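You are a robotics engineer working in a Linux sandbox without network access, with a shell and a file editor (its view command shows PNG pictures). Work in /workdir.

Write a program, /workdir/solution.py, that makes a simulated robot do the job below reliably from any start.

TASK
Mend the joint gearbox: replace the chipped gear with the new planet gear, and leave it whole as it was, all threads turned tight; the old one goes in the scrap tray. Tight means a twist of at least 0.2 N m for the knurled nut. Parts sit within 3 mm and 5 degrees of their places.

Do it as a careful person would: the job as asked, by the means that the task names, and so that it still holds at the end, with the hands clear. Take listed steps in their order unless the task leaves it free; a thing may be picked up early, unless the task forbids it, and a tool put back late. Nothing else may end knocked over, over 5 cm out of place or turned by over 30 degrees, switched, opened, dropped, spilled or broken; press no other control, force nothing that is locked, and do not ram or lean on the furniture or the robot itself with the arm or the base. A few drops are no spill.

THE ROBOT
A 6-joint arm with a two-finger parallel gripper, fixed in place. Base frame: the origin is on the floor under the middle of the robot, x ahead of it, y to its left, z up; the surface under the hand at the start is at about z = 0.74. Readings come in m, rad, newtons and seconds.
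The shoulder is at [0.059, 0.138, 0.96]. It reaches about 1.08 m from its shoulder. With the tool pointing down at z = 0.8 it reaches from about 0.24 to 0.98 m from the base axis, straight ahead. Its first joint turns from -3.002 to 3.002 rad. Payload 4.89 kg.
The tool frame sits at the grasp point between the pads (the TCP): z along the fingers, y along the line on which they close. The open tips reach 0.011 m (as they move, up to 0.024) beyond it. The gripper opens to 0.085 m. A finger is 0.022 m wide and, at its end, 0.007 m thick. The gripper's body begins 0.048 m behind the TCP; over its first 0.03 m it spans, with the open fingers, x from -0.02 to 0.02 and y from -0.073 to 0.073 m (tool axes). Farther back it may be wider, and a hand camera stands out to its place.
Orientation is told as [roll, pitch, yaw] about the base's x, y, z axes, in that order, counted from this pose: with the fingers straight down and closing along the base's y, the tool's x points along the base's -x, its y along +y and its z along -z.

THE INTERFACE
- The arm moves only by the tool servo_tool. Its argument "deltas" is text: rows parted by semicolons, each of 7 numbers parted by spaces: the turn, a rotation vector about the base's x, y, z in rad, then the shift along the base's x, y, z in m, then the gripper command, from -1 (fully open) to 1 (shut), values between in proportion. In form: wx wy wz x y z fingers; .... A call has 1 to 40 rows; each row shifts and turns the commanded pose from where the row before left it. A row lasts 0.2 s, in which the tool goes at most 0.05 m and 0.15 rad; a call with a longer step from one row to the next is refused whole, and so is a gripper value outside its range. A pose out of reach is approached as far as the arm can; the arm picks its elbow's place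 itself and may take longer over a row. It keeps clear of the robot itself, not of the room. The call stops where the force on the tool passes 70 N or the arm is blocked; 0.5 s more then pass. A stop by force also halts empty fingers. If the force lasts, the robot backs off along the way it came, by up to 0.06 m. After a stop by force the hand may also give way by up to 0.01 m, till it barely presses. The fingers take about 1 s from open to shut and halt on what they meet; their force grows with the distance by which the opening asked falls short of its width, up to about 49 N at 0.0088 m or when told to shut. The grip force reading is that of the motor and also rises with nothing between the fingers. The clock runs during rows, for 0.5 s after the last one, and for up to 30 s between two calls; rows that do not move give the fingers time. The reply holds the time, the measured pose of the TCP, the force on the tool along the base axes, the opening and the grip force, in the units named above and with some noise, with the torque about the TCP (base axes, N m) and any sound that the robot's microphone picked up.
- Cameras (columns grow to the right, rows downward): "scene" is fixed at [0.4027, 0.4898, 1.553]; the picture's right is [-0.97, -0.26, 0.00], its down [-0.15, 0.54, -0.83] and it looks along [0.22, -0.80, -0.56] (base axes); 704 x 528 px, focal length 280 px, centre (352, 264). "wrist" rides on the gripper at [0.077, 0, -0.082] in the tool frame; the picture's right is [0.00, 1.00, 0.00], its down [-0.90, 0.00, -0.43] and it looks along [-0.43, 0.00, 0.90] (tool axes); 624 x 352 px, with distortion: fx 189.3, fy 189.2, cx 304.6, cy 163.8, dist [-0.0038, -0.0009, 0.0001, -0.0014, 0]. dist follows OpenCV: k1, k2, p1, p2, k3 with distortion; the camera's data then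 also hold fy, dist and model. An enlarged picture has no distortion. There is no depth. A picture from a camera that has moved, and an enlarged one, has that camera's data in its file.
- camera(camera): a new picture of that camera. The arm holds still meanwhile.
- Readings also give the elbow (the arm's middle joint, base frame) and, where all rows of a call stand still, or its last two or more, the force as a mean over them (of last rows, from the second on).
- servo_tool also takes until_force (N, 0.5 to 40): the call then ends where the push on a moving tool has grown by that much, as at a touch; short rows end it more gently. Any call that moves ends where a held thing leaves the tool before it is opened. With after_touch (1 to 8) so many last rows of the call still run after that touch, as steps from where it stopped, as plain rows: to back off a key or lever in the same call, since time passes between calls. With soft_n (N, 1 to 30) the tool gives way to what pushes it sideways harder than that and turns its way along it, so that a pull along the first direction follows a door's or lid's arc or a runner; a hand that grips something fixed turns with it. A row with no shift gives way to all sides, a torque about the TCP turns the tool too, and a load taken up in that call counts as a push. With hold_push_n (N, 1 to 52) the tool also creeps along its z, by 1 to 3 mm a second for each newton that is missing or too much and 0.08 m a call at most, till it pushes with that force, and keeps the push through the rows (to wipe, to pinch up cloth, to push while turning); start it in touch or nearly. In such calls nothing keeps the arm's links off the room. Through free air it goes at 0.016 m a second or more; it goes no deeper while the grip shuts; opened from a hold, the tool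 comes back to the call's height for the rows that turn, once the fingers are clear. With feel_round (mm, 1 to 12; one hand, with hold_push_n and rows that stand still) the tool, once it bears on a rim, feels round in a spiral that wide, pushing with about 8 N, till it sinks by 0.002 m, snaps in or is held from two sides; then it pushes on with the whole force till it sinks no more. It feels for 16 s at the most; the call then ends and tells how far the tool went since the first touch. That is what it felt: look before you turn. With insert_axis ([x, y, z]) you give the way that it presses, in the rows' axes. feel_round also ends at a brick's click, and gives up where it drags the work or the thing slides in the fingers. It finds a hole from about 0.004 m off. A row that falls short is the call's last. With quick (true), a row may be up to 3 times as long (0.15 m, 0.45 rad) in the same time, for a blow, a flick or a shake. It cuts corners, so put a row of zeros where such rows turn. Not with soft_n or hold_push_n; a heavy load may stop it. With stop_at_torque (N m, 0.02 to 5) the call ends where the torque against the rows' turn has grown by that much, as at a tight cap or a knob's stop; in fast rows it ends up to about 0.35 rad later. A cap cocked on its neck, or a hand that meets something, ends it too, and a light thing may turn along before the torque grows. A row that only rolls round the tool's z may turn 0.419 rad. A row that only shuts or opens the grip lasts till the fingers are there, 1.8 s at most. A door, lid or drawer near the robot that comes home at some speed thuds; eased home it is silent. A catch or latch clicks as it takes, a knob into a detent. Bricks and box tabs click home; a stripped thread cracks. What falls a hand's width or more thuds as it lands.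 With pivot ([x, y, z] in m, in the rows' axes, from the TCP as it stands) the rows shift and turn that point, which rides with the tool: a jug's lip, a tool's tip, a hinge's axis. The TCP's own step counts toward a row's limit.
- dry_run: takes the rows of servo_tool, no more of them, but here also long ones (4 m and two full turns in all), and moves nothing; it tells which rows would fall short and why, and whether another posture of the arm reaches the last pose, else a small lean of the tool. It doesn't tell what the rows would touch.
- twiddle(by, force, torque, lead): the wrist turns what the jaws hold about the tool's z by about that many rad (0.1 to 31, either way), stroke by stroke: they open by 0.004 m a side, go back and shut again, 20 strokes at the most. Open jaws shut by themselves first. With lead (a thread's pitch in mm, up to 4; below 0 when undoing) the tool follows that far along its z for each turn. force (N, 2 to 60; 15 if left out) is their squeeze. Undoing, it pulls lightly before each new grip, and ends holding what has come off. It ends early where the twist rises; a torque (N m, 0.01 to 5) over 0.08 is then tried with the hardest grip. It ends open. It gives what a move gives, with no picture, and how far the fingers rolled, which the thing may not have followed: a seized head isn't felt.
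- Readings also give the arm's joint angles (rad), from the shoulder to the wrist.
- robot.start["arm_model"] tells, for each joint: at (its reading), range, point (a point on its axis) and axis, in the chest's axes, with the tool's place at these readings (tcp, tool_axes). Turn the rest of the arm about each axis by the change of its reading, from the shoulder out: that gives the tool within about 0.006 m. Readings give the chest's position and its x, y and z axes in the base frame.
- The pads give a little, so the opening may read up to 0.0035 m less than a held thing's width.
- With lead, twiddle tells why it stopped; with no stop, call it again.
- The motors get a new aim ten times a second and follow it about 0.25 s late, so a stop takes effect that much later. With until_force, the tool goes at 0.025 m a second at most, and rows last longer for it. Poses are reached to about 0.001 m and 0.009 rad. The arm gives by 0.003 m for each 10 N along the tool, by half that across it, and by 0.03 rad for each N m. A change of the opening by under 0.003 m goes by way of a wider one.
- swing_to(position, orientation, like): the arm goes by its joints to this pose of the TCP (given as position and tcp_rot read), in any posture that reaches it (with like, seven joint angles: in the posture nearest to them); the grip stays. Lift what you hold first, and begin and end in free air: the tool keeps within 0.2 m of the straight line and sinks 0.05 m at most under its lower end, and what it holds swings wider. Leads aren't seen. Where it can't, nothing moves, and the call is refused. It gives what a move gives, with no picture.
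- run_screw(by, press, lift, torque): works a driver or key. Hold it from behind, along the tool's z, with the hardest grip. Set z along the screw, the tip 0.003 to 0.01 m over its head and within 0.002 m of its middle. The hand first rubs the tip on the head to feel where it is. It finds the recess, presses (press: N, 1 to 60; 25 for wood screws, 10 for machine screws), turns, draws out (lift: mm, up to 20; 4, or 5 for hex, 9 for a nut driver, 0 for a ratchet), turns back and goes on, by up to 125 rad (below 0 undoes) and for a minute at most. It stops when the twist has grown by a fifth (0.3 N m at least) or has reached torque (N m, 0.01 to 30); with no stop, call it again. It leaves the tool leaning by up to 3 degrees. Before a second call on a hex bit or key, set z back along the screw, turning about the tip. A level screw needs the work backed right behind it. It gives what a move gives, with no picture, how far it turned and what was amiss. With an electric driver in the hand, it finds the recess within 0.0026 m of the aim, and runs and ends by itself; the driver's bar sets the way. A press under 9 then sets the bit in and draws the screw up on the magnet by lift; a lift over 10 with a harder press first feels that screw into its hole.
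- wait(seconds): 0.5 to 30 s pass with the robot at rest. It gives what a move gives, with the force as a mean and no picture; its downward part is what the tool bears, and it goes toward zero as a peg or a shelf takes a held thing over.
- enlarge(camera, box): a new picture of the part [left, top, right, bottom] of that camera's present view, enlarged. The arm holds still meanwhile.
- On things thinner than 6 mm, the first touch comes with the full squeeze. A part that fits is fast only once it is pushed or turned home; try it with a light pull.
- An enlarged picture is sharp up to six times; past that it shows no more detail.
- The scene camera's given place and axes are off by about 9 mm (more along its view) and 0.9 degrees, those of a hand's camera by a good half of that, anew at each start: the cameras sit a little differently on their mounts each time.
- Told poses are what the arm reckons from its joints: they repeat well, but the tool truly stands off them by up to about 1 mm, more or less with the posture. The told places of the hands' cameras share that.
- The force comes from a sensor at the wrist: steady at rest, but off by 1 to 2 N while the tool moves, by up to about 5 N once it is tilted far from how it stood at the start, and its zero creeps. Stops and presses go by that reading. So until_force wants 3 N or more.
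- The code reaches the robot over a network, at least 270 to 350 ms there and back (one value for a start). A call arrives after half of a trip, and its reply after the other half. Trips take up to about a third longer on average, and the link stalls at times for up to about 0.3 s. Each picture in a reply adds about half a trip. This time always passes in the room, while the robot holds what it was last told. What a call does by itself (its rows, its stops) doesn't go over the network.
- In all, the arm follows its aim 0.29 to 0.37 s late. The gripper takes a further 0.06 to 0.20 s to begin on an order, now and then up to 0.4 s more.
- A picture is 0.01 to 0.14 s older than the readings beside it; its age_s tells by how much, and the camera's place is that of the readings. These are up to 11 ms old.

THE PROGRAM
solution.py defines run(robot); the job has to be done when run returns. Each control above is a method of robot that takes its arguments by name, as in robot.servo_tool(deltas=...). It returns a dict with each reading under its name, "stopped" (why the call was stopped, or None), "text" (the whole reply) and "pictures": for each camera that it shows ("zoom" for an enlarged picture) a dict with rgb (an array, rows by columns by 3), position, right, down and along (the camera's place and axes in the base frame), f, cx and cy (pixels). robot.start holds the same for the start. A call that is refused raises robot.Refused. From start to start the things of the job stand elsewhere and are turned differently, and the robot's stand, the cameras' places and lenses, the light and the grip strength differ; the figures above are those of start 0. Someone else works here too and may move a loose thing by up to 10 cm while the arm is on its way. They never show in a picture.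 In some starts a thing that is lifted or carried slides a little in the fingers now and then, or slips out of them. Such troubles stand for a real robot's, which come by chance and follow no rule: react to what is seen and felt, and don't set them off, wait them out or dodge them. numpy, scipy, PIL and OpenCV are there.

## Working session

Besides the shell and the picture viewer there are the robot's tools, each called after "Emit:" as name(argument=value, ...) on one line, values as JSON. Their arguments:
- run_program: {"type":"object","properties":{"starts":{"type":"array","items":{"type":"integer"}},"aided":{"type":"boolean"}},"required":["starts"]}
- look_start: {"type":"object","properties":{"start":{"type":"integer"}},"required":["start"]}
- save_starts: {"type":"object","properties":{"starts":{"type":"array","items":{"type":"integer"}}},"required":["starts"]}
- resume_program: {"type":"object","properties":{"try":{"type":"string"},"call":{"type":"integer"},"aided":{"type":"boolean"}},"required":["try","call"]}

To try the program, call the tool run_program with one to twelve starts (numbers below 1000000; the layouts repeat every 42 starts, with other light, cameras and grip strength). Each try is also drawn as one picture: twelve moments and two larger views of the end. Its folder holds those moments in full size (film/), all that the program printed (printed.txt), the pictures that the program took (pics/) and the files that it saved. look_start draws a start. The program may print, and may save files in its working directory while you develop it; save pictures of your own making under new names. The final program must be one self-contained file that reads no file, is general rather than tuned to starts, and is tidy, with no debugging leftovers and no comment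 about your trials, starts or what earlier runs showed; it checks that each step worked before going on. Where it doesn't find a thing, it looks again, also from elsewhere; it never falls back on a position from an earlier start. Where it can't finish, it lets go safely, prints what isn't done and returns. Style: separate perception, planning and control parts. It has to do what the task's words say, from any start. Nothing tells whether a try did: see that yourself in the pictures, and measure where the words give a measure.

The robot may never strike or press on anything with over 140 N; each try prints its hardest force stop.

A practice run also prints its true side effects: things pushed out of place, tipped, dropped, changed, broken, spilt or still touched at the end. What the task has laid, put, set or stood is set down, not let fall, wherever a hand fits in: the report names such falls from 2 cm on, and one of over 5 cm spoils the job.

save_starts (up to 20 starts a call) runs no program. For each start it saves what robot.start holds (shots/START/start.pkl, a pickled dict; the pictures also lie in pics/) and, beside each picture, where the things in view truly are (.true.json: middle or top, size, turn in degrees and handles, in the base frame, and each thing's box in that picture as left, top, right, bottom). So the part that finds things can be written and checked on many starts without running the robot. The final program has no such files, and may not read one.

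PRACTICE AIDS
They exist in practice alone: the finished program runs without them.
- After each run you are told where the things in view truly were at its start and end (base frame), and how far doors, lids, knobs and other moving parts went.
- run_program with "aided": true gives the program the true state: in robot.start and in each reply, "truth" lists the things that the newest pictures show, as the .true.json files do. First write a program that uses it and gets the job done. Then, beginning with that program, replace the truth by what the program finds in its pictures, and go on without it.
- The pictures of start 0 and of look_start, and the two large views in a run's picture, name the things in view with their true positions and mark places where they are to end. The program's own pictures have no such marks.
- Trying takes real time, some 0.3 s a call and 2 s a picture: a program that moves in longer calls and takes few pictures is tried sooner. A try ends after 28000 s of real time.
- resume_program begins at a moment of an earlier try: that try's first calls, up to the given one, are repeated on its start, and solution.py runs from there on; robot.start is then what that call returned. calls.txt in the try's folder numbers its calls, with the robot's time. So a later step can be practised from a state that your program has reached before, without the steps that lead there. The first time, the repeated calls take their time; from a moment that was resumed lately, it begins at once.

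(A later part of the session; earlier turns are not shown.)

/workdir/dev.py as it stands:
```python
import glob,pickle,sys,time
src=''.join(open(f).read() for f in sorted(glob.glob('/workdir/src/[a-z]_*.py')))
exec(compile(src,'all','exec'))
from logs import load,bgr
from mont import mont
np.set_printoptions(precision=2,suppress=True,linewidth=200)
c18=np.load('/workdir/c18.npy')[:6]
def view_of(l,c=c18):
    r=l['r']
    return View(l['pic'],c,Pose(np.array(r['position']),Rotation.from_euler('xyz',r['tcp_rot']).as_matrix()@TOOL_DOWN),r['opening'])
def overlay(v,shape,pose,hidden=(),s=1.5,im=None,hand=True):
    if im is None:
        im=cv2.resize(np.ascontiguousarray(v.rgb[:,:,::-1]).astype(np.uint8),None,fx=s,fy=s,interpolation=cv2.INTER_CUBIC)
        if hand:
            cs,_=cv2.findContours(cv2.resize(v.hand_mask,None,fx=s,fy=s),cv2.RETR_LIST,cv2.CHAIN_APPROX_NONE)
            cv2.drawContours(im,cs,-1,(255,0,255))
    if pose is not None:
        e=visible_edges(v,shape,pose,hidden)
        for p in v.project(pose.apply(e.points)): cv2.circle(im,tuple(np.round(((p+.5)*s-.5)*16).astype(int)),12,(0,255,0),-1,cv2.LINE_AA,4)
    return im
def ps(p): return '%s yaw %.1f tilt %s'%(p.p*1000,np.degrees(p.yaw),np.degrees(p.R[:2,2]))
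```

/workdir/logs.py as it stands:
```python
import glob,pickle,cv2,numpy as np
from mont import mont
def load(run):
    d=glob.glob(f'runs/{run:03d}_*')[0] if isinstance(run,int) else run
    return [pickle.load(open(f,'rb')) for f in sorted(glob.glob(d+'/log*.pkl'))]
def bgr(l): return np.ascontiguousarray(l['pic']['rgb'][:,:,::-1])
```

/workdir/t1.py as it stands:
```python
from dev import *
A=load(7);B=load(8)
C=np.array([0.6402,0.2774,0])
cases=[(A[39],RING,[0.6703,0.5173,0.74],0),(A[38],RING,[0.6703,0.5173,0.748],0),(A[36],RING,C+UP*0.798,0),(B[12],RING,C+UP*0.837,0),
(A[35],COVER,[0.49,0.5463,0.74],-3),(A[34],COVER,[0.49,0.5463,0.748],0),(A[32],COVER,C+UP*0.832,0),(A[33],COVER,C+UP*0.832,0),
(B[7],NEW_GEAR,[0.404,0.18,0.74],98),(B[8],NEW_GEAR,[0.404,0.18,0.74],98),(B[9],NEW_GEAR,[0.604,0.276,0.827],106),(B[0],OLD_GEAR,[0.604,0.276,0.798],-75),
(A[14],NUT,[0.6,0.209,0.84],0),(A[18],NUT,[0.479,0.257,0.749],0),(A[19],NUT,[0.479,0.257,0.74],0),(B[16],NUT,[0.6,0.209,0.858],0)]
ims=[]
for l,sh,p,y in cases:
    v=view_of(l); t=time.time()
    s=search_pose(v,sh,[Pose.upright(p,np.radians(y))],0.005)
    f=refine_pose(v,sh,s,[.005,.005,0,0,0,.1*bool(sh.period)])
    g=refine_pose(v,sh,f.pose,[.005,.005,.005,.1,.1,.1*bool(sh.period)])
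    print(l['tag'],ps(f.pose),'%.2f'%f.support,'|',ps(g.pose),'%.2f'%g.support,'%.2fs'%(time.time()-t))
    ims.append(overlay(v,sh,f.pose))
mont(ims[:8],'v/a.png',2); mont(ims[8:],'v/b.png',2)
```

```bash
cd /workdir && cat lib0.py cal0.py solution.py; nproc; free -g
```

```text
import numpy as np, cv2, pickle
from scipy.spatial.transform import Rotation as Rot
np.set_printoptions(precision=4,suppress=True,linewidth=200)
R0=np.diag([-1.,1.,-1.])
def rot_of(r): return Rot.from_euler('xyz',r['tcp_rot']).as_matrix()@R0
def down(yaw=0,pitch=0,roll=0): return Rot.from_euler('xyz',[roll,pitch,yaw]).as_matrix()@R0
STD=('time:','position:','tcp_rot:','contact_force:','torque:','opening:','grasp_force:','joint angles','elbow','chest','joints allow')
LOG=[]
class Arm:
    def __init__(s,robot,mount=None):
        s.robot=robot; s.r=robot.start; s.g=-1.0; s.sync()
        if s.r['opening']<0.08: s.g=1.0 if s.r['grasp_force']>5 else 1-2*s.r['opening']/0.085
        pic=robot.start.get('pictures',{}).get('wrist')
        if pic is None: pic=robot.camera(camera='wrist')['pictures']['wrist']
        s.mt=s.R.T@(pic['position']-s.p); s.mR=s.R.T@np.stack([pic['right'],pic['down'],pic['along']],1); s.K=pic
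    def sync(s): s.cp=s.p; s.cR=s.R
    @property
    def p(s): return np.array(s.r['position'])
    @property
    def R(s): return rot_of(s.r)
    def rows(s,rows,**k):
        s.r=s.robot.servo_tool(deltas='; '.join(' '.join('%.6f'%v for v in r) for r in rows),**k)
        for r in rows:
            s.cp=s.cp+r[3:6]; s.cR=Rot.from_rotvec(r[:3]).as_matrix()@s.cR
        if s.r['stopped'] or 'hold_push_n' in k or 'soft_n' in k: s.cp[2]=s.p[2]
        if s.r['stopped'] and 'stop_at_torque' in k: s.cR=Rot.from_rotvec([0,0,Rot.from_matrix(s.R@s.cR.T).as_rotvec()[2]]).as_matrix()@s.cR
        s.show()
        return s.r
    def show(s,full=False):
        r=s.r
        if full: print(r['text'])
        else: print('t',r['time'],'p',r['position'],'e',np.round((s.p-s.cp)*1000,1),'rot',r['tcp_rot'],'F',r['contact_force'],'T',r['torque'],'o',r['opening'],r['grasp_force'],'|'.join(l[:60] for l in r['text'].split('\n') if not l.startswith(STD)))
    def move(s,p,R=None,step=0.04,astep=0.14,g=None,hold=0,**k):
        if g is not None: s.g=g
        d=np.array(p)-s.cp
        w=np.zeros(3) if R is None else Rot.from_matrix(R@s.cR.T).as_rotvec()
        n=int(max(1,np.ceil(np.linalg.norm(d)/step),np.ceil(np.linalg.norm(w)/astep)))
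        rows=[[*(w/n),*(d/n),s.g]]*n+[[0]*6+[s.g]]*hold
        while rows:
            s.rows(rows[:40],**k); rows=rows[40:]
            if s.r['stopped']: break
        return s.r
    def G(s,width): s.g=float(np.clip(1-2*width/0.085,-1,1)); return s.g
    def grip(s,width):
        return s.rows([[0]*6+[s.G(width)]])
    def roll(s,a,step=0.41):
        n=int(np.ceil(abs(a)/step))
        return [[0,0,a/n,0,0,0,s.g]]*n
    def twiddle(s,**k):
        s.r=s.robot.twiddle(**k); print('TW',k); s.show(); s.sync(); return s.r
    def look(s,P,zoom,tag='',names=()):
        q=(s.R@s.mR).T@(np.array(P)-s.p-s.R@s.mt)
        u=s.K['cx']+s.K['f']*q[0]/q[2]; v=s.K['cy']+s.K['f']*q[1]/q[2]
        w,h=312/zoom,176/zoom
        u=np.clip(u,w,624-w); v=np.clip(v,h,352-h)
        r=s.robot.enlarge(camera='wrist',box=[int(u-w),int(v-h),int(u+w),int(v+h)])
        for t in r.get('truth',[]):
            if t['name'] in names: print('   ',t['name'],t.get('centre',t.get('top')),t['yaw'],t.get('tilt'),t.get('foot_top_z'))
        LOG.append(dict(tag=tag,pic=r['pictures']['zoom'],r={k:v for k,v in s.r.items() if k not in('pictures','truth')},truth=r.get('truth')))
        pickle.dump(LOG[-1],open('log%03d.pkl'%len(LOG),'wb'))
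        return r
from logs import *
from scipy.optimize import least_squares
from scipy.spatial.transform import Rotation as Rot
from scipy.ndimage import map_coordinates, gaussian_filter
np.set_printoptions(precision=4,suppress=True,linewidth=200)
def cam(pic,c=np.zeros(6)):
    R=np.stack([pic['right'],pic['down'],pic['along']],1)
    return pic['position']+R@c[:3],R@Rot.from_rotvec(c[3:]).as_matrix()
def proj(pic,P,c=np.zeros(6)):
    o,R=cam(pic,c); q=(P-o)@R
    return np.stack([pic['cx']+pic['f']*q[...,0]/q[...,2],pic['cy']+pic['f']*q[...,1]/q[...,2]],-1)-0.5
def circ(C,r,n=90):
    a=np.arange(n)*2*np.pi/n
    return np.array(C)+r*np.stack([np.cos(a),np.sin(a),0*a],1)
if __name__=='__main__':
    L=[l for l in load(7) if l['tag']=='cal']
    H=np.array([0.64,0.2775,0.863])
    obs=[];ims=[]
    for l in L:
        pic=l['pic']; g=gaussian_filter(np.log(pic['rgb'][:,:,0]+10.),1.0)
        best=None
        def sc(d,r=0.0044):
            i=proj(pic,circ(H+d,r-0.0003)); o=proj(pic,circ(H+d,r+0.0003))
            return np.mean(np.minimum(map_coordinates(g,o.T[::-1],order=1)-map_coordinates(g,i.T[::-1],order=1),0.3))
        D=[np.array([x,y,0]) for x in np.arange(-.008,.008,.0003) for y in np.arange(-.008,.008,.0003)]
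        d=max(D,key=sc)
        rs=np.linspace(0.0036,0.0050,29)
        pts=np.stack([proj(pic,circ(H+d,r)) for r in rs],1)
        prof=map_coordinates(g,[pts[...,1],pts[...,0]],order=1)
        k=np.argmax(np.gradient(prof,axis=1),1)
        e=pts[np.arange(90),k]; obs.append(e)
        im=bgr(l)
        for p in e: cv2.circle(im,tuple(np.round(p).astype(int)),0,(0,255,0))
        c=e.mean(0).astype(int); ims.append(im[max(0,c[1]-70):c[1]+70,c[0]-70:c[0]+70])
    mont(ims,'v/a.png',7,1.7)
    def back(pic,uv,z,c):
        o,R=cam(pic,c); d=np.c_[(uv[:,0]+.5-pic['cx'])/pic['f'],(uv[:,1]+.5-pic['cy'])/pic['f'],np.ones(len(uv))]@R.T
        return o+d*((z-o[2])/d[:,2])[:,None]
    def res(x): return np.concatenate([np.linalg.norm(back(l['pic'],e,x[8],x[:6])[:,:2]-x[6:8],axis=1)-x[9] for l,e in zip(L,obs)])*1000
    s=least_squares(res,np.r_[np.zeros(6),H,0.0044],loss='soft_l1',f_scale=0.1,x_scale=1e-3); x=s.x
    print(repr(x*1000))
    for l,e in zip(L,obs):
        P=back(l['pic'],e,x[8],x[:6])[:,:2]
        t=least_squares(lambda y:(np.linalg.norm(P-y[:2],axis=1)-y[2])*1000,np.r_[x[6:8],x[9]],loss='cauchy',f_scale=0.05).x
        print((t[:2]-x[6:8])*1000,t[2]*1000,l['r']['tcp_rot'])
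    np.save('c18.npy',x)
import numpy as np, cv2, pickle
from scipy.spatial.transform import Rotation as Rot
np.set_printoptions(precision=4,suppress=True,linewidth=200)
R0=np.diag([-1.,1.,-1.])
def rot_of(r): return Rot.from_euler('xyz',r['tcp_rot']).as_matrix()@R0
def down(yaw=0,pitch=0,roll=0): return Rot.from_euler('xyz',[roll,pitch,yaw]).as_matrix()@R0
STD=('time:','position:','tcp_rot:','contact_force:','torque:','opening:','grasp_force:','joint angles','elbow','chest','joints allow')
LOG=[]
class Arm:
    def __init__(s,robot,mount=None):
        s.robot=robot; s.r=robot.start; s.g=-1.0; s.sync()
        if s.r['opening']<0.08: s.g=1.0 if s.r['grasp_force']>5 else 1-2*s.r['opening']/0.085
        pic=robot.start.get('pictures',{}).get('wrist')
        if pic is None: pic=robot.camera(camera='wrist')['pictures']['wrist']
        s.mt=s.R.T@(pic['position']-s.p); s.mR=s.R.T@np.stack([pic['right'],pic['down'],pic['along']],1); s.K=pic
    def sync(s): s.cp=s.p; s.cR=s.R
    @property
    def p(s): return np.array(s.r['position'])
    @property
    def R(s): return rot_of(s.r)
    def rows(s,rows,**k):
        s.r=s.robot.servo_tool(deltas='; '.join(' '.join('%.6f'%v for v in r) for r in rows),**k)
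        for r in rows:
            s.cp=s.cp+r[3:6]; s.cR=Rot.from_rotvec(r[:3]).as_matrix()@s.cR
        if s.r['stopped'] or 'hold_push_n' in k or 'soft_n' in k: s.cp[2]=s.p[2]
        if s.r['stopped'] and 'stop_at_torque' in k: s.cR=Rot.from_rotvec([0,0,Rot.from_matrix(s.R@s.cR.T).as_rotvec()[2]]).as_matrix()@s.cR
        s.show()
        return s.r
    def show(s,full=False):
        r=s.r
        if full: print(r['text'])
        else: print('t',r['time'],'p',r['position'],'e',np.round((s.p-s.cp)*1000,1),'rot',r['tcp_rot'],'F',r['contact_force'],'T',r['torque'],'o',r['opening'],r['grasp_force'],'|'.join(l[:60] for l in r['text'].split('\n') if not l.startswith(STD)))
    def move(s,p,R=None,step=0.04,astep=0.14,g=None,hold=0,**k):
        if g is not None: s.g=g
        d=np.array(p)-s.cp
        w=np.zeros(3) if R is None else Rot.from_matrix(R@s.cR.T).as_rotvec()
        n=int(max(1,np.ceil(np.linalg.norm(d)/step),np.ceil(np.linalg.norm(w)/astep)))
        rows=[[*(w/n),*(d/n),s.g]]*n+[[0]*6+[s.g]]*hold
        while rows:
            s.rows(rows[:40],**k); rows=rows[40:]
            if s.r['stopped']: break
        return s.r
    def G(s,width): s.g=float(np.clip(1-2*width/0.085,-1,1)); return s.g
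    def grip(s,width):
        return s.rows([[0]*6+[s.G(width)]])
    def roll(s,a,step=0.41):
        n=int(np.ceil(abs(a)/step))
        return [[0,0,a/n,0,0,0,s.g]]*n
    def twiddle(s,**k):
        s.r=s.robot.twiddle(**k); print('TW',k); s.show(); s.sync(); return s.r
    def look(s,P,zoom,tag='',names=()):
        q=(s.R@s.mR).T@(np.array(P)-s.p-s.R@s.mt)
        u=s.K['cx']+s.K['f']*q[0]/q[2]; v=s.K['cy']+s.K['f']*q[1]/q[2]
        w,h=312/zoom,176/zoom
        u=np.clip(u,w,624-w); v=np.clip(v,h,352-h)
        r=s.robot.enlarge(camera='wrist',box=[int(u-w),int(v-h),int(u+w),int(v+h)])
        for t in r.get('truth',[]):
            if t['name'] in names: print('   ',t['name'],t.get('centre',t.get('top')),t['yaw'],t.get('tilt'),t.get('foot_top_z'))
        LOG.append(dict(tag=tag,pic=r['pictures']['zoom'],r={k:v for k,v in s.r.items() if k not in('pictures','truth')},truth=r.get('truth')))
        pickle.dump(LOG[-1],open('log%03d.pkl'%len(LOG),'wb'))
        return r
def fine(a,p,R=None,tol=0.00035):
    a.move(p,R)
    for i in range(3):
        e=np.array(p)-a.p; e[2]=0
        if np.linalg.norm(e)<tol: break
        a.move(a.cp+e)
def lower(a,z,f=6,step=0.002):
    a.move([a.cp[0],a.cp[1],z],step=step,until_force=f)
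def run(robot):
    a=Arm(robot)
    C=np.array([0.64,0.2773,0.831]); P=np.array([0.6038,0.2765,0.81])
    a.move([P[0],P[1],0.88],down(0),g=a.G(0.03))
    a.look(P,5,'old_hover')
    fine(a,[P[0],P[1],0.8335])
    a.grip(0); a.look(P,5,'old_seated',['chipped gear'])
    a.move(a.cp+[0,0,0.03],step=0.003)
    a.move([P[0],P[1],0.89])
    a.look(a.p+[0,0,-0.02],5,'old_held')
    a.move([0.635,-0.028,0.89]); a.look([0.635,-0.028,0.75],2,'tray')
    a.move([0.635,-0.028,0.79]); lower(a,0.77)
    a.grip(0.03); a.move([0.635,-0.028,0.89]); a.look([0.635,-0.028,0.75],2,'tray',['chipped gear'])
    a.move([C[0]+0.04,C[1],0.89],g=-1); a.look(P,5,'pin'); a.look(C+[0,0,-0.02],2.5,'pin')
    G=np.array([0.404,0.18,0.751])
    a.move([G[0],G[1],0.89]); a.move([G[0],G[1],0.82]); a.look(G,6,'new_table')
    a.move([G[0],G[1],0.82],down(np.radians(-7)),g=a.G(0.03)); fine(a,[G[0],G[1],0.7755])
    a.grip(0); a.look(G,5,'new_gripped')
    a.move([G[0],G[1],0.89]); a.move([P[0],P[1],0.89],down(0)); fine(a,[P[0],P[1],0.862])
    a.look(a.p+[0,0,-0.02],5,'new_held',['planet gear'])
    lower(a,0.83); a.look(P,4,'new_seated',['planet gear','sun gear'])
    a.grip(0.03); a.move([P[0],P[1],0.89]); a.look(C+[0,0,-0.02],2.5,'open',['planet gear','sun gear'])
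    Q=np.array([0.6703,0.5173])
    a.move([P[0],P[1],0.93]); a.move([*Q,0.93],g=a.G(0.045)); fine(a,[*Q,0.808]); a.grip(0)
    a.move([*Q,0.93]); a.move([C[0],C[1],0.93]); fine(a,[C[0],C[1],0.905]); a.look(C,1.6,'ring_held',['ring gear'])
    lower(a,0.862); a.look(C,1.6,'ring_seated',['ring gear','planet gear','sun gear'])
    a.grip(0.045); a.move([C[0],C[1],0.92])
    Q=np.array([0.49,0.5462])
    a.move([*Q,0.92],down(np.radians(-3)),g=a.G(0.062)); fine(a,[*Q,0.7745]); a.grip(0)
    a.move([*Q,0.92]); a.move([C[0],C[1],0.92],down(0)); fine(a,[C[0],C[1],0.903]); a.look(C+[0,0,0.04],1.6,'cover_held',['bearing cover'])
    lower(a,0.862); a.look(C,1.6,'cover_seated',['bearing cover'])
    a.grip(0.062); a.move([C[0],C[1],0.9])
    Q=np.array([0.478,0.257]); n=np.array([0.6003,0.2088,0.848])
    a.move([*Q,0.9],g=a.G(0.04)); fine(a,[*Q,0.7665]); a.grip(0)
    a.move([*Q,0.9]); a.move([n[0],n[1],0.9]); fine(a,[n[0],n[1],0.884]); a.look(a.p+[0,0,-0.02],5,'nut_held',['knurled nut'])
    a.rows(a.roll(2.95))
    lower(a,0.866); a.look(n,4,'nut_on',['knurled nut'])
    a.move(a.cp+[0,0,-0.001])
    for i in range(9):
        a.rows([[0]*6+[a.G(0.021)]]+a.roll(-5.7),stop_at_torque=0.15)
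        a.look(n,4,'nut_do',['knurled nut'])
        if a.r['stopped']: break
        a.rows([[0]*6+[a.G(0.034)]]+a.roll(5.7)+[[0]*6+[a.G(0.021)],[0,0,0,0,0,-0.0009,a.g]])
    a.grip(0.034)
    a.rows(a.roll(2.0-a.r['tcp_rot'][2]))
    a.grip(0)
    a.rows(a.roll(-0.6,0.02),stop_at_torque=0.25)
    a.rows(a.roll(-0.6,0.02),stop_at_torque=0.35)
    a.look(n,4,'nut_do',['knurled nut'])
    a.grip(0.034)
2
               total        used        free      shared  buff/cache   available
Mem:               3           0           3           0           0           3
Swap:              0           0           0
```

```bash
cd /workdir && python3 t1.py && cat shots/0/pics/*wrist*.true.json | head -80; ls shots/0 shots/0/pics
```

```text
ring_table [669.89 517.04 740.  ] yaw 0.2 tilt [0. 0.] 0.80 | [670.08 517.01 739.35] yaw 0.2 tilt [-0.16  0.12] 0.77 0.05s
ring_held [669.64 517.26 748.  ] yaw -1.3 tilt [0. 0.] 0.73 | [669.63 517.19 747.05] yaw -0.6 tilt [-0.05  0.12] 0.73 0.04s
top [639.39 277.01 798.  ] yaw -0.0 tilt [0. 0.] 0.67 | [638.61 277.09 799.41] yaw 0.1 tilt [0.13 0.04] 0.83 0.04s
ring_held [639.52 277.42 837.  ] yaw 1.5 tilt [0. 0.] 0.72 | [639.57 277.3  835.97] yaw 0.1 tilt [-0.25  0.13] 0.74 0.04s
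cover_table [490.16 546.49 740.  ] yaw -2.6 tilt [0. 0.] 0.70 | [490.68 546.37 739.23] yaw -2.5 tilt [-0.28 -0.36] 0.70 0.04s
cover_held [487.61 546.58 748.  ] yaw -2.4 tilt [0. 0.] 0.42 | [490.39 546.24 742.86] yaw -2.6 tilt [-0.25 -0.01] 0.82 0.05s
top [640.06 277.53 832.  ] yaw 0.1 tilt [0. 0.] 0.82 | [640.2  277.38 833.03] yaw 0.0 tilt [-2.31  0.1 ] 0.80 0.04s
cover_seated [639.76 276.6  832.  ] yaw 0.1 tilt [0. 0.] 0.72 | [640.25 276.62 831.73] yaw 0.1 tilt [-0.91  0.04] 0.79 0.05s
new_table [404.93 179.94 740.  ] yaw 98.6 tilt [0. 0.] 0.87 | [405.61 179.94 738.7 ] yaw 98.5 tilt [-1.21  0.12] 0.94 0.07s
new_gripped [404.8  179.46 740.  ] yaw 99.0 tilt [0. 0.] 0.69 | [405.92 179.16 738.39] yaw 98.7 tilt [-1.75  0.45] 0.90 0.06s
new_held [604.4  275.64 827.  ] yaw 106.1 tilt [0. 0.] 0.75 | [605.32 275.52 825.84] yaw 105.9 tilt [-2.28  0.37] 0.90 0.06s
old_hover [604.39 277.28 798.  ] yaw -74.9 tilt [0. 0.] 0.66 | [604.56 277.27 797.83] yaw -74.9 tilt [-1.83  0.1 ] 0.74 0.06s
nut_hover [599.44 208.93 840.  ] yaw 0.0 tilt [0. 0.] 0.57 | [599.9  209.11 838.94] yaw 0.0 tilt [ 3.21 -0.86] 0.73 0.03s
nut_held [478.21 256.45 749.  ] yaw 0.0 tilt [0. 0.] 0.44 | [481.47 256.32 744.91] yaw 0.0 tilt [0.52 0.21] 0.69 0.03s
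nut_table [477.45 256.54 740.  ] yaw 0.0 tilt [0. 0.] 0.59 | [478.79 256.28 737.43] yaw 0.0 tilt [2.71 0.51] 0.78 0.03s
nut_held [600.34 209.6  858.  ] yaw 0.0 tilt [0. 0.] 0.44 | [601.01 210.49 857.08] yaw 0.0 tilt [ 0.4  -3.04] 0.54 0.03s
{"time_s": 0.0, "things": [{"name": "sun gear", "centre": [0.79, 0.077, 0.809], "size": [0.041, 0.041, 0.023], "yaw": -90.0, "tilt": 0, "foot_top_z": [0.798, 0.821], "box": [269, 227, 288, 236]}, {"name": "planet gear", "centre": [0.723, 0.193, 0.751], "size": [0.041, 0.041, 0.023], "yaw": 63.0, "tilt": 0, "foot_top_z": [0.74, 0.763], "box": [319, 185, 337, 202]}, {"name": "planet gear", "centre": [0.808, 0.109, 0.809], "size": [0.041, 0.041, 0.023], "yaw": -75.0, "tilt": 0, "foot_top_z": [0.798, 0.821]}, {"name": "ring gear", "centre": [0.79, 0.077, 0.831], "size": [0.13, 0.128, 0.066], "yaw": -90.0, "tilt": 0, "foot_top_z": [0.798, 0.864], "box": [245, 210, 307, 263]}, {"name": "bearing cover", "centre": [0.807, 0.077, 0.843], "size": [0.166, 0.144, 0.023], "yaw": -90.0, "tilt": 0, "foot_top_z": [0.832, 0.855], "box": [234, 226, 314, 273]}, {"name": "knurled nut", "centre": [0.869, 0.077, 0.848], "size": [0.026, 0.026, 0.016], "yaw": -90.0, "tilt": 0, "foot_top_z": [0.84, 0.856], "box": [271, 271, 283, 283]}, {"name": "knurled nut", "centre": [0.75, 0.146, 0.848], "size": [0.026, 0.026, 0.016], "yaw": -90.0, "tilt": 0, "foot_top_z": [0.84, 0.856], "box": [302, 229, 315, 244]}, {"name": "knurled nut", "centre": [0.75, 0.009, 0.848], "size": [0.026, 0.026, 0.016], "yaw": -90.0, "tilt": 0, "foot_top_z": [0.84, 0.856], "box": [230, 230, 245, 244]}, {"name": "chipped gear", "centre": [0.754, 0.076, 0.809], "size": [0.039, 0.041, 0.023], "yaw": -75.0, "tilt": 0, "foot_top_z": [0.798, 0.821], "box": [268, 221, 286, 230]}, {"name": "scrap",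 "top": [0.785, -0.228, 0.744], "size": [0.124, 0.104], "yaw": -90.0}]}shots/0:
pics
start.pkl

shots/0/pics:
000_scene.json
000_scene.png
000_scene.true.json
000_wrist.json
000_wrist.png
000_wrist.true.json
```

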